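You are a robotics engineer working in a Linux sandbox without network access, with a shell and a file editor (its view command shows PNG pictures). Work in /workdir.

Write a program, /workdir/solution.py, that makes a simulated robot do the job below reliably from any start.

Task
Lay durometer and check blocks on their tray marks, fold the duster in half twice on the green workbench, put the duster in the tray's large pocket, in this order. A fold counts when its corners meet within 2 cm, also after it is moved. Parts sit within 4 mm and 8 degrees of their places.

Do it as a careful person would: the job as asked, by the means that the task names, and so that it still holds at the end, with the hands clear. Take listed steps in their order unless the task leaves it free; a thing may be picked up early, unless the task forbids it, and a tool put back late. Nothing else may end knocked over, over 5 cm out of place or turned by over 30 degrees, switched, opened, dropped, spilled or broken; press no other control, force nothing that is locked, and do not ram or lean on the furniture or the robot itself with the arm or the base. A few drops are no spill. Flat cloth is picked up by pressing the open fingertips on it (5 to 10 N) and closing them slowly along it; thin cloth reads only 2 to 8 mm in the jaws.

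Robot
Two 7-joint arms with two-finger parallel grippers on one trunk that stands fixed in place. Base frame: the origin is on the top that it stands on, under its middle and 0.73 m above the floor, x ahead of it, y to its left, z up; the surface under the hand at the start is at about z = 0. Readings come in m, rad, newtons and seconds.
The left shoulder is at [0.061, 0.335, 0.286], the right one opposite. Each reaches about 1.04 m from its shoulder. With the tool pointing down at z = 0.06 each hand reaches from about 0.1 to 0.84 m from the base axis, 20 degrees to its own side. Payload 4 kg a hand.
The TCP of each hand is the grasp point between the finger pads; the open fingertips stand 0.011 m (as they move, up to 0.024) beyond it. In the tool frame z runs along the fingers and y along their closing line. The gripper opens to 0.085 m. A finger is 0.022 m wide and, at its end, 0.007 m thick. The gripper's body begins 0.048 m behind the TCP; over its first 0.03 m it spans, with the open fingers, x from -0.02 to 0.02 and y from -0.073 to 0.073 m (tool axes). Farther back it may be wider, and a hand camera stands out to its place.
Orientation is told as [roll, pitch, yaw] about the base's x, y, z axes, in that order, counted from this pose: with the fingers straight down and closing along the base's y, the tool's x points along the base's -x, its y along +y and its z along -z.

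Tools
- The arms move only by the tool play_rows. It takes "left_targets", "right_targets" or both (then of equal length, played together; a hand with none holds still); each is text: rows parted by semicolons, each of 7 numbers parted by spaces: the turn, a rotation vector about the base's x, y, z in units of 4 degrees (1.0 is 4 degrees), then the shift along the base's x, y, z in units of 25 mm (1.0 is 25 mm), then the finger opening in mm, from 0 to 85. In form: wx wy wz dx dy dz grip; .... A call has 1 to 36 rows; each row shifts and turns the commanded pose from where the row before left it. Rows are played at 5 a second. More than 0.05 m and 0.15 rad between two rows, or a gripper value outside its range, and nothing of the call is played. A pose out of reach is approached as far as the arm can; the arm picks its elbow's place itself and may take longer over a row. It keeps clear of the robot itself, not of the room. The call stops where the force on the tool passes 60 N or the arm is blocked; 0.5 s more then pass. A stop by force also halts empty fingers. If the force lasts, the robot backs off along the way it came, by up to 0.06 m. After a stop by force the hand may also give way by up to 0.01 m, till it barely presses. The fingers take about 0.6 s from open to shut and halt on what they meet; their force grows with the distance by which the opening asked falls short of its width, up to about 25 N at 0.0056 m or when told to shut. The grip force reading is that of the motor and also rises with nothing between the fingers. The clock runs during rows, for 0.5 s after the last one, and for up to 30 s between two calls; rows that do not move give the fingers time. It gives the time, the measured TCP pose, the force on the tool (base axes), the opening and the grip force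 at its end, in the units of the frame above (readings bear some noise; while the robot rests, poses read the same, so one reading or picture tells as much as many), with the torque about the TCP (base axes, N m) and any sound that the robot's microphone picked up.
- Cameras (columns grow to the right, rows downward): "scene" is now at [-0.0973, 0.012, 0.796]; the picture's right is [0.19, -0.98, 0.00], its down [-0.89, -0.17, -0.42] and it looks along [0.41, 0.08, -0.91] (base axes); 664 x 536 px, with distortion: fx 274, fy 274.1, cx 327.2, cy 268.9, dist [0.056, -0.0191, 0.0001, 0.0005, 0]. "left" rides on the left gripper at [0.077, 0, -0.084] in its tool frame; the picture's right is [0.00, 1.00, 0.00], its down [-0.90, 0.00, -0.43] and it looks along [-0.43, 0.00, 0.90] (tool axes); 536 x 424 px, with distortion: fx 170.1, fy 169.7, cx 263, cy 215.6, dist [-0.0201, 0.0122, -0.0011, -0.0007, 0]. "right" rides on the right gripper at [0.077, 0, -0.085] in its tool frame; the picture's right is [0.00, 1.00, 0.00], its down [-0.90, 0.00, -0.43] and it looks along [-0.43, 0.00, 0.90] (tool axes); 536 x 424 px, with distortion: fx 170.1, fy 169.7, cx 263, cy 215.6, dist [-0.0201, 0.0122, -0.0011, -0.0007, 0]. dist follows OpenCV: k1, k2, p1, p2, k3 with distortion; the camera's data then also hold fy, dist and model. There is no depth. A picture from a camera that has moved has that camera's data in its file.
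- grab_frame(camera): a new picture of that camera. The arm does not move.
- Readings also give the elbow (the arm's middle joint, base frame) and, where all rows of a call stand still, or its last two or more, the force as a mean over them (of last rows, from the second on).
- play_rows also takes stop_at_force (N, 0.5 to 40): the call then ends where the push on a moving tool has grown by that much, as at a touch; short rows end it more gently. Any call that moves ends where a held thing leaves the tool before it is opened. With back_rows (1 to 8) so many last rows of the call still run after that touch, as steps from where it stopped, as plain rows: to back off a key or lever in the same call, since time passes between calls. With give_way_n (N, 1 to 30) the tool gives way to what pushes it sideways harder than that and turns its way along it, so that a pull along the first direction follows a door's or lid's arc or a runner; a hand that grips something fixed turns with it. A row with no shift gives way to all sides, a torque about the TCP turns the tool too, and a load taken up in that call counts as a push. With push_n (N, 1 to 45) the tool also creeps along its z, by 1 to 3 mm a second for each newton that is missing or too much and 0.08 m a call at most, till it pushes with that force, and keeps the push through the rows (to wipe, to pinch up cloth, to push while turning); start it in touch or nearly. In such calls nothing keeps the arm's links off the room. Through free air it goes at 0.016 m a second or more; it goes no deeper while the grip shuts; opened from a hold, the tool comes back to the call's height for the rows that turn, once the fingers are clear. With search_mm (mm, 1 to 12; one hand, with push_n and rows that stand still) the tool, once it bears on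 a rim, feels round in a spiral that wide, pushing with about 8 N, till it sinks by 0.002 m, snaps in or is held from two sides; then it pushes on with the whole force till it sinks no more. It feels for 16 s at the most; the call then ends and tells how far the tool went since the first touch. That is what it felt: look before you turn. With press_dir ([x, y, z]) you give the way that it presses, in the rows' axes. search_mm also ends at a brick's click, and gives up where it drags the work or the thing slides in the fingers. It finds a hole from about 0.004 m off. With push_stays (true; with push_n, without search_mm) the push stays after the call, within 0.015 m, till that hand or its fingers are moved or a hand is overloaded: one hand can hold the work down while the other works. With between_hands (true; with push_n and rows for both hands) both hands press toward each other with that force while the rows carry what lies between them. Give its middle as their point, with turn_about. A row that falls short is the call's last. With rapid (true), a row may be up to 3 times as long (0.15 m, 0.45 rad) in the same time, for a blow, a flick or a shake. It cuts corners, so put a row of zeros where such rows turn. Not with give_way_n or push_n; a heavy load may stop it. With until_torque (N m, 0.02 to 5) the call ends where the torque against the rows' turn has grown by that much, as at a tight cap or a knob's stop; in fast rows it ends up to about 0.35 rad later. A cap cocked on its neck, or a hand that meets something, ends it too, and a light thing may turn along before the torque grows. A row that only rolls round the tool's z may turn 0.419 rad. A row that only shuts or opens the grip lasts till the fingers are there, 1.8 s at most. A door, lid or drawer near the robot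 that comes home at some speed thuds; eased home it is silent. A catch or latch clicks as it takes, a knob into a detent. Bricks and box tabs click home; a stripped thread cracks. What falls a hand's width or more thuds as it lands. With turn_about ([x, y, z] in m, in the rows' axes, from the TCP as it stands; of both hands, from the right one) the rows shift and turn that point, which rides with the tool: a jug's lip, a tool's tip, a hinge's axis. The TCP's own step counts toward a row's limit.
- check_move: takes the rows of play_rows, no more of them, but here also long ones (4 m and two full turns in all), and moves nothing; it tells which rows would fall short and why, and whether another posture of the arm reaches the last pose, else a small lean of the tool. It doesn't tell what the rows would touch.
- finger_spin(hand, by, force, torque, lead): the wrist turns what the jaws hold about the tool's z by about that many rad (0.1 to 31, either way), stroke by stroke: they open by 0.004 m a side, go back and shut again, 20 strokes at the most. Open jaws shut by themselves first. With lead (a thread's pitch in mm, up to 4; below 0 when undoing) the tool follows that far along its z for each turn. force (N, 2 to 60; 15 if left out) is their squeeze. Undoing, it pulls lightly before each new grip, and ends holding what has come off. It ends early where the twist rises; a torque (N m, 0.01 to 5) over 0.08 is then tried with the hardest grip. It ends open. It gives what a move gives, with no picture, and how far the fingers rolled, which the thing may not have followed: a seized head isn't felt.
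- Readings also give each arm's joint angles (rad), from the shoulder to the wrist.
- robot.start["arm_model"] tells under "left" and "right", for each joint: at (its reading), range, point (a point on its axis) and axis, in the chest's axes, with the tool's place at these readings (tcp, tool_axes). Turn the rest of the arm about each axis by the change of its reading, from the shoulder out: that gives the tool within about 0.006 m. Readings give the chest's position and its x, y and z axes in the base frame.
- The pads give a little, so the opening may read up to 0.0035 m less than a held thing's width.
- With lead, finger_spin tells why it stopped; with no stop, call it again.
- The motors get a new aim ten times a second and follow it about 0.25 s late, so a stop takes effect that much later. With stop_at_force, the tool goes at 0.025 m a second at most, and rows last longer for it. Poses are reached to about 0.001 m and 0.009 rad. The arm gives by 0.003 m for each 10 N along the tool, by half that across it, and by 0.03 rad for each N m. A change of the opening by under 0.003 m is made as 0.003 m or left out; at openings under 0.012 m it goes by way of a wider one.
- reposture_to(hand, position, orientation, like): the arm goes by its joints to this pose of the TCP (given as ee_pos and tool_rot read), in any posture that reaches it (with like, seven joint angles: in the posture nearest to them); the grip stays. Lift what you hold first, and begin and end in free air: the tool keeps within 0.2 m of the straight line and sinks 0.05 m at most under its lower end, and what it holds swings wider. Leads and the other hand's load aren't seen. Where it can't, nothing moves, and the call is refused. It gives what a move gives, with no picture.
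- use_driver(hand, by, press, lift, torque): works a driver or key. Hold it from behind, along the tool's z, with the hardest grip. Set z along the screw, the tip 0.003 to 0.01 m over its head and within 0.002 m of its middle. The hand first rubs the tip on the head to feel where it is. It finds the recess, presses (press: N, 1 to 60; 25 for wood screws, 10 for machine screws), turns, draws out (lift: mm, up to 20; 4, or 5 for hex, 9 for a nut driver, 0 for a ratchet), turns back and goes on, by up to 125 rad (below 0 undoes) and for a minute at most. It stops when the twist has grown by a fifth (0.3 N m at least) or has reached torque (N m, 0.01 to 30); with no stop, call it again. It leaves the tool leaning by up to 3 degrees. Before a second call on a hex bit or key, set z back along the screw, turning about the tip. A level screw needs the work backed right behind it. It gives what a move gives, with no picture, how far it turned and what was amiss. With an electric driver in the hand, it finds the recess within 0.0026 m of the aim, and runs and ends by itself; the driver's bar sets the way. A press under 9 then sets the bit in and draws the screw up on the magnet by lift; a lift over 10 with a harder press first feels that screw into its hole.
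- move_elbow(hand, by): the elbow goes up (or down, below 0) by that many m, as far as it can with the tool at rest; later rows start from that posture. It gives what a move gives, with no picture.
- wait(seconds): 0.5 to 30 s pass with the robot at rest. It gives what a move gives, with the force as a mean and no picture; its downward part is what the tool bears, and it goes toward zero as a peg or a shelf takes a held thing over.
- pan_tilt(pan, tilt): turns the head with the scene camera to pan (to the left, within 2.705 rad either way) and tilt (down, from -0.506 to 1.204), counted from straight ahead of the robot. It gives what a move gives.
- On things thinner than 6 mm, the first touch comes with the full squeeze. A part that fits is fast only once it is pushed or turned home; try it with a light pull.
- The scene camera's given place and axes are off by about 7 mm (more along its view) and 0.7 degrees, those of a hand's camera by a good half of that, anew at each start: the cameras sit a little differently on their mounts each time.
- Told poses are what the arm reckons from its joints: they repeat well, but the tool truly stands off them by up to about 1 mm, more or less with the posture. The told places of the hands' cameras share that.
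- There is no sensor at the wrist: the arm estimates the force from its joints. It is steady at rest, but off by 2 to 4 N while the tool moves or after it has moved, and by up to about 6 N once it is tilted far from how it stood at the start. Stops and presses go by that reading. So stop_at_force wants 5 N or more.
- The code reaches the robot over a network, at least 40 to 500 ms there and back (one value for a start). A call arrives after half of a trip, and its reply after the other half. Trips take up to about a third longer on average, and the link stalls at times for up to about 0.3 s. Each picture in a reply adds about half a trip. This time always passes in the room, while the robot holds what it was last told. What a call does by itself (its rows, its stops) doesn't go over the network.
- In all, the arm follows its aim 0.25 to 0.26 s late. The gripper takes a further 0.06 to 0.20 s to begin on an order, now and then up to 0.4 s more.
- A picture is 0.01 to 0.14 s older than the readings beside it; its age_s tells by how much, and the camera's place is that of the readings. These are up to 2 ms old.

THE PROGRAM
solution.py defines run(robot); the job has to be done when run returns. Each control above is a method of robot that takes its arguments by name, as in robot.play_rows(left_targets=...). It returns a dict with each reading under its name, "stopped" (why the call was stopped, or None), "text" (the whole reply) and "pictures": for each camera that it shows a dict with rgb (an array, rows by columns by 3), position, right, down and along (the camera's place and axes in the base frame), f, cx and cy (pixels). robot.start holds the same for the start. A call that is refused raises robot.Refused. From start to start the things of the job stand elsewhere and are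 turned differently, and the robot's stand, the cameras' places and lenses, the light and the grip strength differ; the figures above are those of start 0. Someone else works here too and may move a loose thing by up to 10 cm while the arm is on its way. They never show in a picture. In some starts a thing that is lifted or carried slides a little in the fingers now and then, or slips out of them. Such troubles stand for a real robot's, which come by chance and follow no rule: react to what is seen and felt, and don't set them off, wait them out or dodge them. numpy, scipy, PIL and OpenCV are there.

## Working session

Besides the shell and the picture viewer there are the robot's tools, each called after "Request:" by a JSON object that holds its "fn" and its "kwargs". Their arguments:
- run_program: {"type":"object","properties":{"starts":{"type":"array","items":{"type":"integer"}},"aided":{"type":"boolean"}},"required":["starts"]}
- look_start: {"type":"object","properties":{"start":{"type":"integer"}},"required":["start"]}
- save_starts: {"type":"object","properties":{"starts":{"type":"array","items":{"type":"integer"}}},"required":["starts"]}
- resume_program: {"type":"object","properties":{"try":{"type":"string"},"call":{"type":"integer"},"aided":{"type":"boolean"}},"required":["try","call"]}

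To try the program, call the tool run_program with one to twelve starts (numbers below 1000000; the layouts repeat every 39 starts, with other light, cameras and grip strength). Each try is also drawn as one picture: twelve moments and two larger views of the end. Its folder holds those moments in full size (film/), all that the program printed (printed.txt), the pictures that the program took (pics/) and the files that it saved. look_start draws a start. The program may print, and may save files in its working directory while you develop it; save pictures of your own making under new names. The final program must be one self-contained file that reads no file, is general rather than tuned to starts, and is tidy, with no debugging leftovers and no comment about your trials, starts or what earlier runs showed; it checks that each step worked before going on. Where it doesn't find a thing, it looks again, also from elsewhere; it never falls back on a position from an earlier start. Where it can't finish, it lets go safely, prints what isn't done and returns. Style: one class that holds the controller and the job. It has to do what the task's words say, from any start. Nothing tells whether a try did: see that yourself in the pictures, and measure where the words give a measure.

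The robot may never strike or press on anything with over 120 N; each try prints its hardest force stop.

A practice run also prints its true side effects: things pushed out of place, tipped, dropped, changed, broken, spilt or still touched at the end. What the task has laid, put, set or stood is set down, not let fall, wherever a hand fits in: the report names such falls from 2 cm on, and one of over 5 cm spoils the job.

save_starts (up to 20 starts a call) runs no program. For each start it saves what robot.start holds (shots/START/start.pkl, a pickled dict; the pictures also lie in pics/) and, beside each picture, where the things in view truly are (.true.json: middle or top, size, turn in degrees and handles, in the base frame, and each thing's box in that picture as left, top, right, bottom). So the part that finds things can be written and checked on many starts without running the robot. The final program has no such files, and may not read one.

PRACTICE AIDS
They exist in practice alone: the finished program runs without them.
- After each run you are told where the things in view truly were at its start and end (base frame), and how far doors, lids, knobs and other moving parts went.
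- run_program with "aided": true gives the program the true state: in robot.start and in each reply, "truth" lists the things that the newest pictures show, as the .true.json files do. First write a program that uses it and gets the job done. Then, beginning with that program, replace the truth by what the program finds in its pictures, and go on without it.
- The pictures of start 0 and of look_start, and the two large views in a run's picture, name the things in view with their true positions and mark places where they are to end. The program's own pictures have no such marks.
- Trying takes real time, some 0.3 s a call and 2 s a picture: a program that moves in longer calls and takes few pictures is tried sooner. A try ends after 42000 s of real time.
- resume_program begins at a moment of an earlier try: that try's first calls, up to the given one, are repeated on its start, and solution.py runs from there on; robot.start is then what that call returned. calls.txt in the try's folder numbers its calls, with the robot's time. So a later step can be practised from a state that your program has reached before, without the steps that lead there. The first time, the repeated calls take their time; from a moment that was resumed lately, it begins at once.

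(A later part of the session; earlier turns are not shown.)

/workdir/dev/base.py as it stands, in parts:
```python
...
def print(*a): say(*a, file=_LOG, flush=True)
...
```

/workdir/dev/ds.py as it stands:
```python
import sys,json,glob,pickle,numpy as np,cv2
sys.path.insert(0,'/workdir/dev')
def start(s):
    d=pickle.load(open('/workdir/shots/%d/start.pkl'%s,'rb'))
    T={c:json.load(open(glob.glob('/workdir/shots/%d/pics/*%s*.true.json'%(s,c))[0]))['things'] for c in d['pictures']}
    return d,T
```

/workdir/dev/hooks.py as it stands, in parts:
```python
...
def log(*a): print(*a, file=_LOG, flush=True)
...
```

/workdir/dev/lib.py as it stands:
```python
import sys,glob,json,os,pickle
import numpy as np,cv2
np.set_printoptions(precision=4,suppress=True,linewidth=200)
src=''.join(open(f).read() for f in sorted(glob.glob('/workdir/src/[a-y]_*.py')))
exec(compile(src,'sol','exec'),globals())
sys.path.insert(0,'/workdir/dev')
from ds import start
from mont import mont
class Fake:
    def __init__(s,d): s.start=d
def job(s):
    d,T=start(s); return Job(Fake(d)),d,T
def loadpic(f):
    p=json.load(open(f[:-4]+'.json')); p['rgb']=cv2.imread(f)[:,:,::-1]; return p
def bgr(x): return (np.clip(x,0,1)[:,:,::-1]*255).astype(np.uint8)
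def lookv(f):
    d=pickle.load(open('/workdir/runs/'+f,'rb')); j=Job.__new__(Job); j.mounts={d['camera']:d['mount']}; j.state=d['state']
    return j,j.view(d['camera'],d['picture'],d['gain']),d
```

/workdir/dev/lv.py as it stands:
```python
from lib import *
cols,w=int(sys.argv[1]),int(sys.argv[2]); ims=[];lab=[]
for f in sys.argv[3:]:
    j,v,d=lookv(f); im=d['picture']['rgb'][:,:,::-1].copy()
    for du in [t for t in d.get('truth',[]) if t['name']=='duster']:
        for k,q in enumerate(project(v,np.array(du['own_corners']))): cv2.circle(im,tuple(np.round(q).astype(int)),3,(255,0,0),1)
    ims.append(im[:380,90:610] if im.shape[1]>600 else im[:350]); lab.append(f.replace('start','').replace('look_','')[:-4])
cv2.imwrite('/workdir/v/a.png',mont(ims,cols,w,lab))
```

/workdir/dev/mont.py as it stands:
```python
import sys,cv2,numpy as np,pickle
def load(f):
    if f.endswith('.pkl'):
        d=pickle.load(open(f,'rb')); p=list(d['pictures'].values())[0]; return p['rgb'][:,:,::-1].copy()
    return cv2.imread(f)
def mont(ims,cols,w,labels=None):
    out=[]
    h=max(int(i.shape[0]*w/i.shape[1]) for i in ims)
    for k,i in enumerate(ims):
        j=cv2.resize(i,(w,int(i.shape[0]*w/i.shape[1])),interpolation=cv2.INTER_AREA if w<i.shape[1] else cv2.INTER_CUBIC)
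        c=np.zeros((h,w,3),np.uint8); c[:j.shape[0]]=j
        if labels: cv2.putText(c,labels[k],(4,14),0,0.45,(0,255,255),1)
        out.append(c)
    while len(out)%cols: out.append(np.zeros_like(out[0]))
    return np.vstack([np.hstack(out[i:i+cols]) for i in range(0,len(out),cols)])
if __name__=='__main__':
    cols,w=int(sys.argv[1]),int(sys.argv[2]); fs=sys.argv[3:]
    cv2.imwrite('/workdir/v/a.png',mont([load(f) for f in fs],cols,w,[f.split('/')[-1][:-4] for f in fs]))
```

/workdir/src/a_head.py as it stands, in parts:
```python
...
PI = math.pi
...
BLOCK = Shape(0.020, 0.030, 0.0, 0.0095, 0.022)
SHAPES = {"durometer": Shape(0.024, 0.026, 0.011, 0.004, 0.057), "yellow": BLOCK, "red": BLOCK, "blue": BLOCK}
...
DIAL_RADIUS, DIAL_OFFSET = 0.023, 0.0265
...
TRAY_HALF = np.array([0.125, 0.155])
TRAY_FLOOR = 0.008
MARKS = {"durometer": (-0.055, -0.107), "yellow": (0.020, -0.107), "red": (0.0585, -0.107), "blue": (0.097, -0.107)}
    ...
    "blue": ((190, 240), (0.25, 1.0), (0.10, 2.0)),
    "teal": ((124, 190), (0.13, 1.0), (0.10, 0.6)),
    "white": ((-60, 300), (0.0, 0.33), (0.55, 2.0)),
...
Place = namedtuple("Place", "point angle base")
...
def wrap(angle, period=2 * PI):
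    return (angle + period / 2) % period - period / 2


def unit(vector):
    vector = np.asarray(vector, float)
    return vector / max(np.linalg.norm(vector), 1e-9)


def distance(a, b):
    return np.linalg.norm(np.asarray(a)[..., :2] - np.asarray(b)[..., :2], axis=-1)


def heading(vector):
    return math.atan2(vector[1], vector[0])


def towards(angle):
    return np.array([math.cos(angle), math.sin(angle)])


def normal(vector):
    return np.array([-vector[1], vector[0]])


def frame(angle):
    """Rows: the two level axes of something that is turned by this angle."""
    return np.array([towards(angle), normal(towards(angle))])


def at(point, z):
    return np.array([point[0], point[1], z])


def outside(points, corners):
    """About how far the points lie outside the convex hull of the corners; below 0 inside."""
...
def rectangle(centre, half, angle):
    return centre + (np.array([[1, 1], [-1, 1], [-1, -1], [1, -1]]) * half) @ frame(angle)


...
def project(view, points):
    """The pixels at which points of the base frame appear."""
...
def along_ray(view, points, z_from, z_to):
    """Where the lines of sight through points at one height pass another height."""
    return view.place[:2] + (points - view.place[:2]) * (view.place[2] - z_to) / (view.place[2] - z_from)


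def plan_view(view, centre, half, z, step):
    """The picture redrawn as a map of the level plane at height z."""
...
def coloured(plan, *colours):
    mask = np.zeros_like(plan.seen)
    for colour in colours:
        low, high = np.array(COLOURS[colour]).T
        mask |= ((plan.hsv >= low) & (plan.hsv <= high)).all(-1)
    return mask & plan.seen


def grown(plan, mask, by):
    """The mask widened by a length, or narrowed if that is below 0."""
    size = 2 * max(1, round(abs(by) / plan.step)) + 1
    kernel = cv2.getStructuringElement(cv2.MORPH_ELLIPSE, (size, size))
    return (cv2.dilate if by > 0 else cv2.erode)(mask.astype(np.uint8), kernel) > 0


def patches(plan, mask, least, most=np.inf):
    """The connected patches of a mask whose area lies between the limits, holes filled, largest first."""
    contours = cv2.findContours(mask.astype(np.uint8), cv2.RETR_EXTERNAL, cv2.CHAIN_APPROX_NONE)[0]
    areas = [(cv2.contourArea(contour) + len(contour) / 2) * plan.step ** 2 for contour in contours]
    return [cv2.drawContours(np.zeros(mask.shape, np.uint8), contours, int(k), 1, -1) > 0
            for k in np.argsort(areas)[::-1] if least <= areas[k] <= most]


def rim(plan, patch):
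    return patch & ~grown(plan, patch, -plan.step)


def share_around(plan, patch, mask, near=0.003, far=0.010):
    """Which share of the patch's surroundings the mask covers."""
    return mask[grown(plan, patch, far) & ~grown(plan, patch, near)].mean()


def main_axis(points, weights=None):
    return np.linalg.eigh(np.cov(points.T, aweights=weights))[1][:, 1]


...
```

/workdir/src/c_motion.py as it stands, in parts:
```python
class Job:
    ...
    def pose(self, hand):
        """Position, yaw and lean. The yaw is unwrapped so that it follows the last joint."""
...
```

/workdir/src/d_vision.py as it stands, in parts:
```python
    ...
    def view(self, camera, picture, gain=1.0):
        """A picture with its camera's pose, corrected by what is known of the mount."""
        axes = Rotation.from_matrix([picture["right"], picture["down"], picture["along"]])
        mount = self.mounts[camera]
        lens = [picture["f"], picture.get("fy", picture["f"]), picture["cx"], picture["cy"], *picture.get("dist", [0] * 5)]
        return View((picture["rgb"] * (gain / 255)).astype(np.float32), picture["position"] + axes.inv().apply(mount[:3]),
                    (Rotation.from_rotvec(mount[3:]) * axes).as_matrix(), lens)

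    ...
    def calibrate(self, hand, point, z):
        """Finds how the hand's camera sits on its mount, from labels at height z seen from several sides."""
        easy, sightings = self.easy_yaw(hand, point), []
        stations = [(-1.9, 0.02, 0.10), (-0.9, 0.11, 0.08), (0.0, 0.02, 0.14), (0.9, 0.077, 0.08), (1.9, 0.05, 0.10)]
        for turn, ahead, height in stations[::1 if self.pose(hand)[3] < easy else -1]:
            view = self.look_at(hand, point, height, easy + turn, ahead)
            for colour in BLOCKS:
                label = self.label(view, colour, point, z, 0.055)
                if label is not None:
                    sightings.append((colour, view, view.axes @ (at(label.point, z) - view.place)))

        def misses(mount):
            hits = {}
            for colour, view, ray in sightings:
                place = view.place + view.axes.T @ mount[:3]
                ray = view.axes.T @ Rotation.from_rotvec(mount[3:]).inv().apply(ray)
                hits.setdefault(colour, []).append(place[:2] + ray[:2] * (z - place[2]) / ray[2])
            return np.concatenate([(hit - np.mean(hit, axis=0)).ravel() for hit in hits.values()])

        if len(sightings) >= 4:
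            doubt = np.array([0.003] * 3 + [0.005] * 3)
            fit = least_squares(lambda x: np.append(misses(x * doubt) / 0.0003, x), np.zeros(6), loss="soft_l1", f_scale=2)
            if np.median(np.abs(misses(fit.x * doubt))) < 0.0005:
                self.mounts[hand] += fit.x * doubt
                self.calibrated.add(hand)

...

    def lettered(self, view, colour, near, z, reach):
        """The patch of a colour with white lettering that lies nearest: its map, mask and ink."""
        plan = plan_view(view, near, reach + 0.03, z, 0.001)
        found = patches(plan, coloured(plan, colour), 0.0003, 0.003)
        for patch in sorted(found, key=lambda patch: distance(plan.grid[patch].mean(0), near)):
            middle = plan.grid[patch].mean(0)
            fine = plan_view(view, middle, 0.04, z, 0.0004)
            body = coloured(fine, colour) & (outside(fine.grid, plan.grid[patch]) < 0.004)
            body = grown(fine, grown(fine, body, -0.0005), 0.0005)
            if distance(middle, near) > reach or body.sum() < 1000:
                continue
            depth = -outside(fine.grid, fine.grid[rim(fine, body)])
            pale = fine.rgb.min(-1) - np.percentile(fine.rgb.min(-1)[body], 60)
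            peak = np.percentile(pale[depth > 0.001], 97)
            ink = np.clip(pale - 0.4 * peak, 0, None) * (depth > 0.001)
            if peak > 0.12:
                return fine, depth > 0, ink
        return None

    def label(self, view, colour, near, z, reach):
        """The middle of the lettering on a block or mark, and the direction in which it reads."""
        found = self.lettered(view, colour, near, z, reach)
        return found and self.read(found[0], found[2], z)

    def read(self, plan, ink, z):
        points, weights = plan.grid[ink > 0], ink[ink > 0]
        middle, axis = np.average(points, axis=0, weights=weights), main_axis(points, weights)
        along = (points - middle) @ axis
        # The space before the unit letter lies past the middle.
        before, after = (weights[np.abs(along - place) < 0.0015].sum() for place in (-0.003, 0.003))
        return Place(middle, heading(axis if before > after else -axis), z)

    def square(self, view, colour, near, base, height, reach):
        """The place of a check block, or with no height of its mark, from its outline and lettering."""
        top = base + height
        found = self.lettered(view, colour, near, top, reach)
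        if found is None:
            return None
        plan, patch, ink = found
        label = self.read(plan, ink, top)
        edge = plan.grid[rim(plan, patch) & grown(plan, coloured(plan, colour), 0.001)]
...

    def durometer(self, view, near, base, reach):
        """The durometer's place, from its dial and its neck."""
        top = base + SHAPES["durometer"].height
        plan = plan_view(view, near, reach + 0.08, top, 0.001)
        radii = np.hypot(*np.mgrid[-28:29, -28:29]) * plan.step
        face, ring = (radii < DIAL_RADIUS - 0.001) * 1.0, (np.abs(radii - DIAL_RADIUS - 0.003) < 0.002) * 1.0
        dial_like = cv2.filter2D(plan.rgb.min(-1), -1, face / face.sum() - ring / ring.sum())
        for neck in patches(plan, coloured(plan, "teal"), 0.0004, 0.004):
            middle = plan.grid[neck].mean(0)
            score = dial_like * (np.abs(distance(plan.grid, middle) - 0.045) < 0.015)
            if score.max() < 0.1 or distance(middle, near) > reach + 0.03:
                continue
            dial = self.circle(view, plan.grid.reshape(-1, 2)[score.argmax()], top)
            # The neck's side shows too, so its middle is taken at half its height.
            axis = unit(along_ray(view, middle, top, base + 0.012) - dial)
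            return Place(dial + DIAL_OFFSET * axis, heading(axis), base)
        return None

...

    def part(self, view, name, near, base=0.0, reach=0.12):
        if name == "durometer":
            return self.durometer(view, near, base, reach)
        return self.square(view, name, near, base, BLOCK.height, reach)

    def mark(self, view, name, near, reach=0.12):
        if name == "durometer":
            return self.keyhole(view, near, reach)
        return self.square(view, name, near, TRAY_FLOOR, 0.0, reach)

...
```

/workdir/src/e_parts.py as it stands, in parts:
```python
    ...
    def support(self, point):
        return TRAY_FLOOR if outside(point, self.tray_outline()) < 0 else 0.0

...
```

```bash
cd /workdir/runs; grep -h ' part ' 024_start{0,1,28}/log.txt | grep -v durom | awk '{print $3,$4,$(NF-8),$(NF-7),$(NF-6),$(NF-5),$(NF-4)}' | tr '\n' ';'; echo; sed -n '42,62p' 024_start28/log.txt | grep -v carry| cut -c1-170; cd ../dev; python3 lv.py 3 536 024_start9/look_009.pkl 024_start9/look_016.pkl 024_start28/look_036.pkl 024_start28/look_013.pkl 024_start28/look_033.pkl 024_start0/look_046.pkl
```

```text
[view23 yellow [ 0.1 -2.5] yaw 0.0;[view29 yellow [ 0.5 -1.9] yaw -0.6;[view30 yellow err [-0.2 1.1] yaw -1.2;[view32 yellow err [-0.9 -0.2] yaw 0.3;[view34 red err [-0.4 -1.3] yaw 0.8;[view35 red [ 0.2 -1.3] yaw 0.4;[view36 red [-0.6 1. ] yaw -0.3;[view38 red err [-0.8 -0.8] yaw -0.0;[view40 blue [ 0. -0.5] yaw -0.3;[view41 blue [ 0.1 -0.6] yaw 0.2;[view43 blue err [-0.5 -0.9] yaw -0.0;[view44 blue err [-0.5 -0.7] yaw -0.1;[view45 blue err [-0.5 0.5] yaw 0.3;[view47 blue err [-0.7 -0.4] yaw 0.1;[view13 yellow [ 2.2 -1.5] yaw -0.4;[view19 yellow err [-1.5 0.4] yaw -0.4;[view20 yellow err [-0.6 -0.1] yaw -0.3;[view22 yellow err [-1.2 -0.5] yaw -0.2;[view24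 red err [-1.1 0.5] yaw 0.4;[view25 red err [-0.9 -0.2] yaw 0.4;[view26 red err [-0.7 0.5] yaw 0.1;[view28 red err [-0.8 -0.7] yaw 0.0;[view30 blue err [-1.7 0.5] yaw 0.3;[view31 blue err [-0.3 0.3] yaw -0.3;[view33 blue err [-0.4 -0.5] yaw -0.1;[view25 yellow err [0.1 0.6] yaw 0.5;[view31 yellow [ 1.2 -0.6] yaw 0.5;[view32 yellow err [0.2 0.6] yaw 0.1;[view34 yellow err [0.4 0.2] yaw 0.0;[view36 red err [1.3 0.1] yaw 178.7;[view37 red err [0.2 0.4] yaw -0.9;[view38 red err [-0.2 0.6] yaw -0.6;[view40 red err [0.5 0.6] yaw -0.0;[view42 blue [ 0.8 -0.3] yaw -0.5;[view43 blue [ 0.9 -0.6] yaw -0.5;[view44 blue err [-0.1 -0.2] yaw -0.2;[view46 blue err [0.3 0.9] yaw 0.0;
177 part [view32 yellow [0.34, 0.06] 0.0000] -> P(339.2 59.6 a73.1 z0) err [0.2 0.6] yaw 0.1 z 0.01 tilt 0
183 pick [yellow P(340.0 60.0 a73.1 z0) 0] -> [[left yellow 0.0000 [-0.0005, -0.0324] 0.0000] True] w 0.0289
187 mark [view33 yellow [0.519, 0.3699]] -> P(518.0 370.1 a90.1 z8) held rel [-0.8  0.2] z -0.0220 yaw 0.2 tilt 1
191 lower [[left yellow 0.0000 [-0.0005, -0.0324] 0.0000] [0.518, 0.3701] 0.0080 1.5721] -> 0.0111 stopped in row 6 (left hand): the force on the tool changed by as much 
194 part [view34 yellow [0.518, 0.3701] 0.0080] -> P(518.4 370.2 a90.0 z8) err [0.4 0.2] yaw 0.0 z 0.021 tilt 0
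194 seated [yellow] -> True 
194 lay [yellow] -> None 
201 part [view36 red [0.4318, -0.1829] 0.0000] -> P(438.3 -165.9 a136.7 z0) err [1.3 0.1] yaw 178.7 z 0.01 tilt 0
209 part [view37 red [0.4383, -0.1659] 0.0000] -> P(437.2 -165.6 a-42.9 z0) err [0.2 0.4] yaw -0.9 z 0.01 tilt 0
211 part [view38 red [0.4372, -0.1656] 0.0000] -> P(436.8 -165.4 a-42.6 z0) err [-0.2  0.6] yaw -0.6 z 0.01 tilt 0
217 pick [red P(438.3 -165.9 a136.7 z0) 0] -> [[left red 0.0000 [-0.0005, -0.033] -3.1416] True] w 0.0289
222 mark [view39 red [0.5179, 0.4086]] -> P(518.1 408.5 a90.2 z8) held rel [-1.8 -0.6] z -0.0240 yaw 180.0 tilt 1
226 lower [[left red 0.0000 [-0.0005, -0.033] -3.1416] [0.5181, 0.4085] 0.0080 4.7160] -> 0.0205 stopped in row 4 (left hand): the force on the tool changed by as much as
  SHORT t 232.6 stopped in row 1 (left hand): it sank and bears again, or is held from two sides; the commanded pose is now the measured one []
    left miss [-0.002 -0.004 -0.008  0.     0.009  0.003] aim [ 5.180e-01  4.080e-01  5.400e-02  4.717e+00  3.000e-03 -3.000e-03] [-0.002, 0.71, 0.232, 1.799, -0.227, 0.6
235 part [view40 red [0.5181, 0.4085] 0.0080] -> P(516.5 406.6 a90.0 z8) err [0.5 0.6] yaw -0.0 z 0.021 tilt 0
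235 seated [red] -> True 
235 lay [red] -> None 
242 part [view42 blue [0.4667, -0.2437] 0.0000] -> P(477.8 -237.3 a-41.5 z0) err [ 0.8 -0.3] yaw -0.5 z 0.01 tilt 0
```

View /workdir/v/a.png

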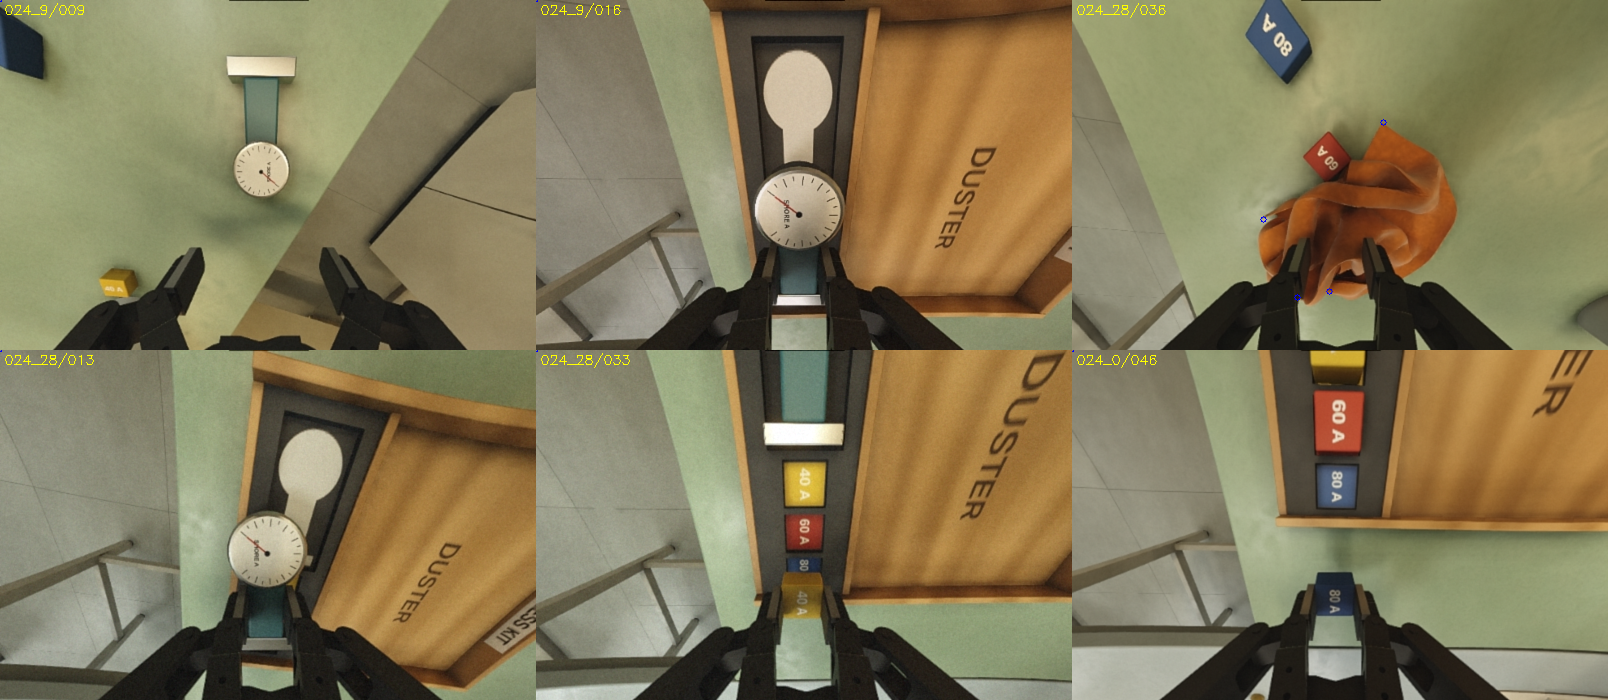

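```bash
cd /workdir; python3 - <<'E'
s=open('src/a_head.py').read()
s=s.replace('(0.13, 1.0), (0.10, 0.6))','(0.13, 1.0), (0.10, 0.8))').replace("TRAY_FLOOR = 0.008","POCKET_FLOOR, RECESS_FLOOR = 0.008, 0.011")
open('src/a_head.py','w').write(s)
s=open('src/d_vision.py').read()
s=s.replace('TRAY_FLOOR','RECESS_FLOOR')
a=s.index('    def lettered'); b=s.index('    def durometer')
s=s[:a]+'''    def lettered(self, view, colour, near, z, reach):
        """The nearest patch of a colour that bears white lettering: its map, its outline and its label."""
        plan = plan_view(view, near, reach + 0.03, z, 0.001)
        found = patches(plan, grown(plan, grown(plan, coloured(plan, colour), -0.001), 0.001), 0.0003, 0.003)
        for patch in sorted(found, key=lambda patch: distance(plan.grid[patch].mean(0), near)):
            middle = plan.grid[patch].mean(0)
            fine = plan_view(view, middle, 0.04, z, 0.0004)
            body = coloured(fine, colour) & (outside(fine.grid, plan.grid[patch]) < 0.003)
            body = grown(fine, grown(fine, body, -0.0005), 0.0005)
            if distance(middle, near) > reach or body.sum() < 1000:
                continue
            depth = -outside(fine.grid, fine.grid[rim(fine, body)])
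            ground = np.median(fine.rgb[body], axis=0)
            # Ink is brighter than the ground in both of the ground's weaker channels.
            pale = np.delete(fine.rgb - ground, ground.argmax(), -1).min(-1) if colour != "yellow" else fine.rgb[..., 2] - ground[2]
            peak = np.percentile(pale[depth > 0.001], 97)
            ink = np.clip(pale - 0.45 * peak, 0, None) * (depth > 0.001)
            if peak > 0.25 * ground.max():
                return fine, rim(fine, depth > 0) & grown(fine, body, 0.001), self.read(fine, ink, z)
        return None

    def read(self, plan, ink, z):
        """The middle of a label such as "40 A" and the direction in which it reads."""
        points, weights = plan.grid[ink > 0], ink[ink > 0]
        inside = np.ones(len(points), bool)
        for _ in range(3):
            middle, axis = np.average(points[inside], axis=0, weights=weights[inside]), main_axis(points[inside], weights[inside])
            inside = (np.abs((points - middle) @ normal(axis)) < 0.007) & (np.abs((points - middle) @ axis) < 0.016)
        along = (points[inside] - middle) @ axis
        # The space before the letter lies past the middle.
        before, after = (weights[inside] @ np.exp(-((along - place) / 0.0015) ** 2) for place in (-0.0035, 0.0035))
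        self.dbg = (along, weights[inside], before, after)
        return Place(middle, heading(axis if before > after else -axis), z)

    def label(self, view, colour, near, z, reach):
        found = self.lettered(view, colour, near, z, reach)
        return found and found[2]

    def square(self, view, colour, near, base, height, reach):
        """The place of a check block, or with no height of its mark, from its outline and lettering."""
        top = base + height
        found = self.lettered(view, colour, near, top, reach)
        if found is None:
            return None
        plan, outline, label = found
        edge = plan.grid[outline]

        def misses(x):
            corners = rectangle(x[:2], BLOCK.width / 2, x[2])
            return np.append(outside(edge, np.vstack([corners, along_ray(view, corners, base, top)])) - x[3], 3 * x[3])

        fit = least_squares(misses, [*label.point, label.angle, 0.0], x_scale=[1, 1, 50, 1], loss="cauchy", f_scale=0.0004)
        if np.median(np.abs(fit.fun)) > 0.001 or distance(fit.x, label.point) > 0.005:
            return None
        return Place(fit.x[:2], fit.x[2], base)

'''+s[b:]
open('src/d_vision.py','w').write(s)
s=open('src/e_parts.py').read()
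s=s.replace('return TRAY_FLOOR if','return POCKET_FLOOR if').replace('TRAY_FLOOR','RECESS_FLOOR')
open('src/e_parts.py','w').write(s)
E
cd dev; cat > t_lab.py <<'E'
from lib import *
import re
prof={}
for run in sys.argv[1:]:
  for line in open('/workdir/runs/%s/log.txt'%run):
    m=re.match(r'\d+ (part|mark) \[view(\d+) (\w+) \[([-\d.]+), ([-\d.]+)\]( [\d.]+)?',line)
    if not m: continue
    j,v,d=lookv('%s/look_%03d.pkl'%(run,int(m[2]))); name=m[3]; near=np.array([float(m[4]),float(m[5])])
    T=[t for t in d['truth'] if t['name']==('dial durometer' if name=='durometer' else 'check block')]
    if m[1]=='part':
        t=min(T,key=lambda t:distance(t['centre'],near)); base=t['centre'][2]-SHAPES[name].height/2
        r=j.part(v,name,near,base)
        if r is None: print(run,m[2],name,'NONE'); continue
        e=(r.point-t['centre'][:2])*1000; a=np.degrees(wrap(r.angle-np.radians(t['yaw'])))
        if name!='durometer':
            al,w,b,af=j.dbg; sg=1 if b>af else -1; prof.setdefault(name,[]).append((np.histogram(al*sg,np.arange(-.015,.0151,.001),weights=w)[0]/w.sum(),min(b,af)/max(b,af)))
        if np.abs(e).max()>2 or abs(a)>2: print(run,m[2],name,e.round(1),round(a,1))
    else:
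        p=j.pose('left'); t=min(T,key=lambda t:distance(t['centre'],p)); S=SHAPES[name]
        base=p[2]-(.0275 if name=='durometer' else .0323)
        r=j.part(v,name,p[:2],base,0.03); F=frame(p[3]); lab=name!='durometer' and j.label(v,name,p[:2],base+.02,0.03)
        mk=j.mark(v,name,near)
        print(run,m[2],name,'true',(1000*F@(t['centre'][:2]-p[:2])).round(1),'dz %.1f'%(1000*(t['centre'][2]-S.height/2-base)),t['tilt'],'seen',r and (1000*F@(r.point-p[:2])).round(1),'label',lab and (1000*F@(lab.point-p[:2])).round(1),'mark',mk and ((1000*mk.point).round(1),round(np.degrees(mk.angle),1)))
for n,P in prof.items(): print(n,(100*np.mean([p[0] for p in P],0)).round().astype(int),'worst ratios',np.sort([p[1] for p in P])[-3:])
E
python3 t_lab.py 024_start0 024_start1 024_start28 024_start9 2>&1 | grep -v 'start9 [2-9][0-9]'
```

```text
024_start0 11 durometer true [-11.6  -0.3] dz 1.0 0 seen [34.9  0.6] label False mark (array([516.9, 290.7]), np.float64(89.6))
024_start0 12 durometer true [-11.8  -0.1] dz 0.4 0 seen [-13.3  -0.4] label False mark (array([513.2, 364.5]), np.float64(107.8))
024_start0 13 durometer true [-11.9  -0.7] dz -0.4 0 seen [-13.1  -0.5] label False mark None
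024_start0 20 durometer true [-11.   -0.9] dz 1.2 1 seen [-12.4  -0.6] label False mark (array([516.7, 290.4]), np.float64(89.6))
024_start0 23 yellow [ 0.1 -2.5] -0.0
024_start0 31 yellow true [ 0.1 -0.5] dz -0.0 1 seen None label [ 1.1 -0.1] mark (array([516.3, 365.6]), np.float64(90.0))
024_start0 37 red true [ 0.4 -0.9] dz -0.1 1 seen [-0.9 -0.1] label [ 0.7 -0.3] mark (array([516.4, 403.6]), np.float64(90.1))
024_start0 46 blue true [-0.6 -0.6] dz -0.1 1 seen [-2.6 -0.6] label [-1.  -0.3] mark (array([516.2, 440.9]), np.float64(89.9))
024_start1 7 durometer [-3.4  2. ] -1.1
024_start1 8 durometer [1.5 3.9] -2.2
024_start1 10 durometer true [-12.5  -0.3] dz -0.1 0 seen [-14.1  -0.4] label False mark (array([505.7, 352.8]), np.float64(137.0))
024_start1 13 yellow [ 2.2 -1.5] -0.4
024_start1 21 yellow true [ 0.9 -0.1] dz 0.5 1 seen None label [ 2.2 -0.7] mark (array([516.8, 365.1]), np.float64(90.0))
024_start1 27 red true [-0.5  0.6] dz -0.2 1 seen [-2.1 -0.3] label [-0.8 -0.3] mark (array([517.3, 402.9]), np.float64(90.1))
024_start1 32 blue true [-0.  -0.5] dz -0.3 1 seen [-2.6 -0.6] label [-0.3 -0.6] mark (array([516.5, 440.7]), np.float64(90.0))
024_start28 13 durometer true [-10.6   0.3] dz -4.3 8 seen [-16.7   0. ] label False mark (array([516.6, 290.5]), np.float64(92.1))
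024_start28 14 durometer true [-10.8   0.5] dz -4.7 9 seen [-16.2  -0.5] label False mark (array([517.3, 290.8]), np.float64(89.5))
024_start28 18 durometer [34.7 30.9] 112.2
024_start28 22 durometer true [-11.6   0.2] dz -1.7 0 seen [-13.6   0.5] label False mark (array([518.7, 295.3]), np.float64(89.2))
024_start28 33 yellow true [-0.8  0.2] dz 0.3 1 seen None label [ 1.5 -0.5] mark (array([517.9, 369.9]), np.float64(90.1))
024_start28 36 red [1.3 0.1] 178.6
024_start28 39 red true [-1.8 -0.6] dz -1.7 1 seen [-6.   0.2] label [-8.   0.1] mark (array([518. , 408.6]), np.float64(90.1))
024_start28 45 blue true [-0.9  0.3] dz -0.4 0 seen [-1.  -0.3] label [-0.4 -0.3] mark (array([516.8, 445.7]), np.float64(90.0))
024_start9 9 durometer NONE
024_start9 13 durometer [-0.9  1.1] 2.7
024_start9 15 durometer true [-12.9   0.4] dz 0.7 0 seen [-13.8   0.5] label False mark (array([417.5, 290.4]), np.float64(89.6))
024_start9 16 durometer true [-12.    0.2] dz 0.5 0 seen [-13.8   0.2] label False mark (array([406.5, 354.6]), np.float64(143.7))
024_start9 17 durometer true [-11.4   0. ] dz 0.7 0 seen [-13.2   0.4] label False mark None
yellow [0 0 0 0 0 1 4 6 8 8 5 6 7 6 7 6 1 0 0 1 4 7 7 7 5 2 0 0 0 0] worst ratios [0.1135 0.2014 0.3813]
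red [0 0 0 0 1 3 6 7 5 7 4 6 7 5 5 5 1 0 2 3 5 7 6 7 5 3 0 0 0 0] worst ratios [0.6209 0.6268 0.8471]
blue [0 0 0 0 0 1 5 8 6 7 7 4 7 6 5 7 4 0 0 1 3 5 6 6 6 4 1 0 0 0] worst ratios [0.1056 0.1892 0.6812]
```

```bash
cd /workdir; python3 - <<'E'
s=open('src/d_vision.py').read()
a=s.index('    def lettered'); b=s.index('    def part(')
s=s[:a]+'''    def lettered(self, view, colour, near, z, reach):
        """The nearest patch of a colour that bears white lettering: its map, its outline and its ink."""
        plan = plan_view(view, near, reach + 0.03, z, 0.001)
        found = patches(plan, grown(plan, grown(plan, coloured(plan, colour), -0.001), 0.001), 0.0003, 0.003)
        for patch in sorted(found, key=lambda patch: distance(plan.grid[patch].mean(0), near)):
            middle = plan.grid[patch].mean(0)
            fine = plan_view(view, middle, 0.04, z, 0.0004)
            body = coloured(fine, colour) & (outside(fine.grid, plan.grid[patch]) < 0.003)
            body = grown(fine, grown(fine, body, -0.0005), 0.0005)
            if distance(middle, near) > reach or body.sum() < 1000:
                continue
            depth = -outside(fine.grid, fine.grid[rim(fine, body)])
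            ground = np.median(fine.rgb[body], axis=0)
            pale = (fine.rgb - ground)[..., ground.argmin()] * (depth > 0.001)
            peak = np.percentile(pale[depth > 0.001], 97)
            if peak > 0.25 * ground.max():
                return fine, rim(fine, depth > 0) & grown(fine, body, 0.001), np.clip(pale - 0.45 * peak, 0, None)
        return None

    def read(self, plan, ink):
        """The middle of a label such as "40 A" and the direction in which it reads."""
        points, weights = plan.grid[ink > 0], ink[ink > 0]
        inside = np.ones(len(points), bool)
        for _ in range(3):
            middle, axis = np.average(points[inside], axis=0, weights=weights[inside]), main_axis(points[inside], weights[inside])
            inside = (np.abs((points - middle) @ normal(axis)) < 0.007) & (np.abs((points - middle) @ axis) < 0.016)
        along = (points[inside] - middle) @ axis
        # The space before the letter lies past the middle.
        before, after = (weights[inside] @ np.exp(-((along - place) / 0.0012) ** 2) for place in (-0.0032, 0.0032))
        self.dbg = (along, weights[inside], before, after)
        return middle, heading(axis if before > after else -axis)

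    def label(self, view, colour, near, z, reach):
        found = self.lettered(view, colour, near, z, reach)
        return self.read(found[0], found[2])[0] if found else None

    def square(self, view, colour, near, base, height, reach):
        """The place of a check block, or with no height of its mark, from its outline and lettering."""
        top = base + height
        found = self.lettered(view, colour, near, top, reach)
        if found is None:
            return None
        plan, outline, ink = found
        edge = plan.grid[outline]

        def misses(x):
            corners = rectangle(x[:2], BLOCK.width / 2, x[2])
            return np.append(outside(edge, np.vstack([corners, along_ray(view, corners, base, top)])) - x[3], 3 * x[3])

        middle, angle = self.read(plan, ink)
        fit = least_squares(misses, [*middle, angle, 0.0], x_scale=[1, 1, 50, 1], loss="cauchy", f_scale=0.0004)
        point, turn = fit.x[:2], fit.x[2]
        ink = ink * (outside(plan.grid, rectangle(point, BLOCK.width / 2 - 0.0015, turn)) < 0)
        if np.median(np.abs(fit.fun)) > 0.001 or np.count_nonzero(ink) < 100:
            return None
        middle, angle = self.read(plan, ink)
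        return Place(point, angle + wrap(turn - angle, PI / 2), base) if distance(point, middle) < 0.005 else None

    def disc(self, view, centre, z):
        """The middle of a pale disc of the dial's size about here, if there is one."""
        spokes = np.array([towards(angle) for angle in np.linspace(0, 2 * PI, 90, endpoint=False)])
        radii = DIAL_RADIUS + np.arange(-0.003, 0.003, 0.0001)
        for _ in range(2):
            points = centre + spokes[:, None] * radii[:, None]
            pixels = project(view, np.dstack([points, np.full(points.shape[:2], z)])).astype(np.float32)
            pale = cv2.remap(view.rgb, pixels, None, cv2.INTER_CUBIC).min(-1)
            edge = points[np.arange(len(spokes)), 5 + (pale[:, :-10] - pale[:, 10:]).argmax(1)]
            fit = least_squares(lambda x: distance(edge, x) - x[2], [*centre, DIAL_RADIUS], loss="cauchy", f_scale=0.0002)
            centre = fit.x[:2]
        self.dbg2 = (np.mean(np.abs(fit.fun) < 0.0005), fit.x[2])
        return centre if np.mean(np.abs(fit.fun) < 0.0005) > 0.55 else None

    def durometer(self, view, near, base, reach):
        """The durometer's place, from its dial and its neck."""
        top = base + SHAPES["durometer"].height
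        plan = plan_view(view, near, reach + 0.08, top, 0.001)
        radii = np.hypot(*np.mgrid[-28:29, -28:29]) * plan.step
        face, ring = (radii < DIAL_RADIUS - 0.001) * 1.0, (np.abs(radii - DIAL_RADIUS - 0.003) < 0.002) * 1.0
        dial_like = cv2.filter2D(plan.rgb.min(-1), -1, face / face.sum() - ring / ring.sum())
        teal = coloured(plan, "teal") & ~grown(plan, coloured(plan, "blue"), 0.003)
        for neck in patches(plan, grown(plan, grown(plan, teal, -0.002), 0.002), 0.0004, 0.004):
            middle = plan.grid[neck].mean(0)
            score = dial_like * (np.abs(distance(plan.grid, middle) - 0.045) < 0.015)
            for _ in range(3):
                guess = plan.grid.reshape(-1, 2)[score.argmax()]
                dial = self.disc(view, guess, top) if distance(middle, near) < reach + 0.03 else None
                if dial is not None:
                    # The neck's side shows too, so its middle is taken at half its height.
                    axis = unit(along_ray(view, middle, top, base + 0.012) - dial)
                    return Place(dial + DIAL_OFFSET * axis, heading(axis), base)
                score[distance(plan.grid, guess) < 0.012] = 0
        return None

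    def keyhole(self, view, near, reach):
        """The place of the durometer's mark, from the disc and neck of its pale outline."""
        plan = plan_view(view, near, reach + 0.06, RECESS_FLOOR, 0.0007)
        for patch in patches(plan, coloured(plan, "white"), 0.0018, 0.004):
            depth = cv2.distanceTransform(patch.astype(np.uint8), cv2.DIST_L2, 5) * plan.step
            if abs(depth.max() - DIAL_RADIUS) > 0.003 or share_around(plan, patch, coloured(plan, "dark")) < 0.6:
                continue
            disc = self.disc(view, plan.grid.reshape(-1, 2)[depth.argmax()], RECESS_FLOOR)
            neck = [] if disc is None else plan.grid[patch & (np.abs(distance(plan.grid, disc) - 0.036) < 0.008)]
            if len(neck) > 300:
                axis = unit(neck.mean(0) - disc)
                return Place(disc + DIAL_OFFSET * axis, heading(axis), RECESS_FLOOR)
        return None

'''+s[b:]
s=s.replace("view.axes @ (at(label.point, z) - view.place)","view.axes @ (at(label, z) - view.place)")
open('src/d_vision.py','w').write(s)
s=open('dev/t_lab.py').read()
s=s.replace("lab=name!='durometer' and j.label(v,name,p[:2],base+.02,0.03)","lab=j.label(v,name,p[:2],base+.02,0.03) if name!='durometer' else None; q=getattr(j,'dbg2',0)").replace("lab and (1000*F@(lab.point-p[:2])).round(1)","lab is not None and (1000*F@(lab-p[:2])).round(1)")
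s=s.replace("round(np.degrees(mk.angle),1)))","float(round(np.degrees(mk.angle),1))),np.array([q,j.dbg2]).ravel() if name=='durometer' else '')")
s=s.replace("        if np.abs(e).max()>2","        if name=='durometer': Q.append(j.dbg2)\n        if np.abs(e).max()>2").replace("prof={}","prof={};Q=[]")+"print(np.percentile(Q,[0,10,50,100],axis=0).T)\n"
open('dev/t_lab.py','w').write(s)
E
cd dev; python3 t_lab.py 024_start0 024_start1 024_start28 024_start9 2>&1 | grep -v 'start9 [2-9][0-9]'; cat > t.py <<'E'
from lib import *
j,v,d=lookv('024_start9/look_009.pkl'); t=[t for t in d['truth'] if 'duro' in t['name']][0]
p=plan_view(v,np.array(t['centre'][:2])+.02*towards(np.radians(t['yaw'])),0.008,0.02,0.001); print(np.percentile(p.hsv.reshape(-1,3),[5,50,95],axis=0))
E
python3 t.py
```

```text
024_start0 11 durometer true [-11.6  -0.3] dz 1.0 0 seen [-13.5  -0.2] label False mark (array([516.9, 290.7]), 89.6) [0.7111 0.0222 0.8778 0.0228]
024_start0 12 durometer true [-11.8  -0.1] dz 0.4 0 seen [-13.3  -0.5] label False mark (array([516.6, 290.6]), 89.5) [0.7556 0.0222 0.8556 0.0229]
024_start0 13 durometer true [-11.9  -0.7] dz -0.4 0 seen [-13.1  -0.6] label False mark None [0.9778 0.0215 0.9778 0.0215]
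024_start0 20 durometer true [-11.   -0.9] dz 1.2 1 seen [-12.4  -0.6] label False mark (array([516.7, 290.4]), 89.6) [0.7222 0.0223 0.8778 0.0228]
024_start0 23 yellow [ 0.1 -2.5] -0.0
024_start0 31 yellow true [ 0.1 -0.5] dz -0.0 1 seen None label [ 1.1 -0.1] mark (array([516.3, 365.6]), 90.0) 
024_start0 37 red true [ 0.4 -0.9] dz -0.1 1 seen [-0.9 -0.1] label [ 0.7 -0.3] mark (array([516.4, 403.6]), 90.1) 
024_start0 46 blue true [-0.6 -0.6] dz -0.1 1 seen [-2.6 -0.6] label [-1.4 -0.3] mark (array([516.2, 440.9]), 89.9) 
024_start1 7 durometer [-3.5  2. ] -1.1
024_start1 8 durometer NONE
024_start1 10 durometer true [-12.5  -0.3] dz -0.1 0 seen [-14.1  -0.5] label False mark (array([517. , 290.3]), 89.5) [0.7333 0.0215 0.8444 0.0228]
024_start1 13 yellow [ 2.2 -1.5] -0.4
024_start1 21 yellow true [ 0.9 -0.1] dz 0.5 1 seen None label [ 2.2 -0.7] mark (array([516.8, 365.1]), 90.0) 
024_start1 27 red true [-0.5  0.6] dz -0.2 1 seen [-2.1 -0.3] label [-0.8 -0.3] mark (array([517.3, 402.9]), 90.1) 
024_start1 32 blue true [-0.  -0.5] dz -0.3 1 seen [-2.6 -0.6] label [-0.8 -0.6] mark (array([516.5, 440.7]), 90.0) 
024_start28 10 durometer [0.1 1. ] -2.1
024_start28 13 durometer true [-10.6   0.3] dz -4.3 8 seen [-16.7  -0.1] label False mark (array([516.6, 290.5]), 92.1) [0.6111 0.021  0.8778 0.0228]
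024_start28 14 durometer true [-10.8   0.5] dz -4.7 9 seen [-16.2  -0.6] label False mark (array([517.3, 290.8]), 89.5) [0.9111 0.0206 0.8667 0.0228]
024_start28 18 durometer NONE
024_start28 22 durometer true [-11.6   0.2] dz -1.7 0 seen [-13.6   0.3] label False mark (array([518.7, 295.3]), 89.2) [0.7556 0.0211 0.8667 0.0229]
024_start28 33 yellow true [-0.8  0.2] dz 0.3 1 seen None label [ 1.5 -0.5] mark (array([517.9, 369.9]), 90.1) 
024_start28 36 red [1.3 0.1] 178.6
024_start28 39 red true [-1.8 -0.6] dz -1.7 1 seen [-6.   0.2] label [-8.   0.1] mark (array([518. , 408.6]), 90.1) 
024_start28 45 blue true [-0.9  0.3] dz -0.4 0 seen [-1.  -0.3] label [-0.9 -0.3] mark (array([516.8, 445.7]), 90.0) 
024_start9 8 durometer NONE
024_start9 9 durometer NONE
024_start9 12 durometer NONE
024_start9 13 durometer NONE
024_start9 15 durometer true [-12.9   0.4] dz 0.7 0 seen [-13.8   0.4] label False mark (array([417.5, 290.4]), 89.6) [0.7333 0.0222 0.8667 0.0228]
024_start9 16 durometer true [-12.    0.2] dz 0.5 0 seen [-13.8   0.1] label False mark (array([417.5, 290.4]), 89.4) [0.7444 0.0222 0.9    0.0229]
024_start9 17 durometer true [-11.4   0. ] dz 0.7 0 seen [-13.2   0.3] label False mark None [1.     0.0215 1.     0.0215]
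yellow [0 0 0 0 0 1 4 6 8 8 5 6 7 6 7 6 1 0 0 1 4 7 7 7 5 2 0 0 0 0] worst ratios [0.0504 0.0874 0.2325]
red [0 0 0 0 1 3 6 7 5 6 4 6 7 5 5 5 1 0 2 3 5 7 6 6 5 2 0 0 0 0] worst ratios [0.4143 0.6545 0.6731]
blue [0 0 0 0 0 1 5 8 6 7 7 4 7 6 5 7 4 0 0 0 3 5 6 5 6 4 1 0 0 0] worst ratios [0.1067 0.1779 0.2058]
[[0.6778 0.78   1.     1.    ]
 [0.0216 0.0228 0.0232 0.0246]]
[[113.972    0.1724   0.5366]
 [119.7406   0.1817   0.5523]
 [125.9939   0.194    0.5645]]
```

```bash
cd /workdir/dev; cat > t.py <<'E'
from lib import *
ims=[]
for f,c in [('024_start28/look_036.pkl','red'),('024_start28/look_037.pkl','red'),('024_start28/look_038.pkl','red'),('024_start0/look_034.pkl','red'),('024_start1/look_024.pkl','red'),('024_start1/look_028.pkl','red')]:
    j,v,d=lookv(f); T=[t for t in d['truth'] if t['name']=='check block']
    for t in T:
        z=t['centre'][2]+.01
        r=j.lettered(v,c,np.array(t['centre'][:2]),z,0.01)
        if r:
            im=bgr(r[0].rgb).copy(); im[r[1]]=255; ims.append(np.vstack([im,bgr(np.dstack([r[2]/r[2].max()]*3))])); j.square(v,c,np.array(t['centre'][:2]),z-.02,.02,.01); print(j.dbg[2:])
cv2.imwrite('../v/a.png',mont(ims,6,250))
E
python3 t.py
```

```text
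(np.float64(22.110756856905958), np.float64(14.399875308342796))
(np.float64(5.213656752747608), np.float64(12.618882583484947))
(np.float64(8.471726176230302), np.float64(12.413530699674464))
(np.float64(0.5738812209905375), np.float64(11.85487264324482))
(np.float64(1.513906177359354), np.float64(12.819741899334526))
(np.float64(17.58643392162265), np.float64(0.5096965295361844))
```

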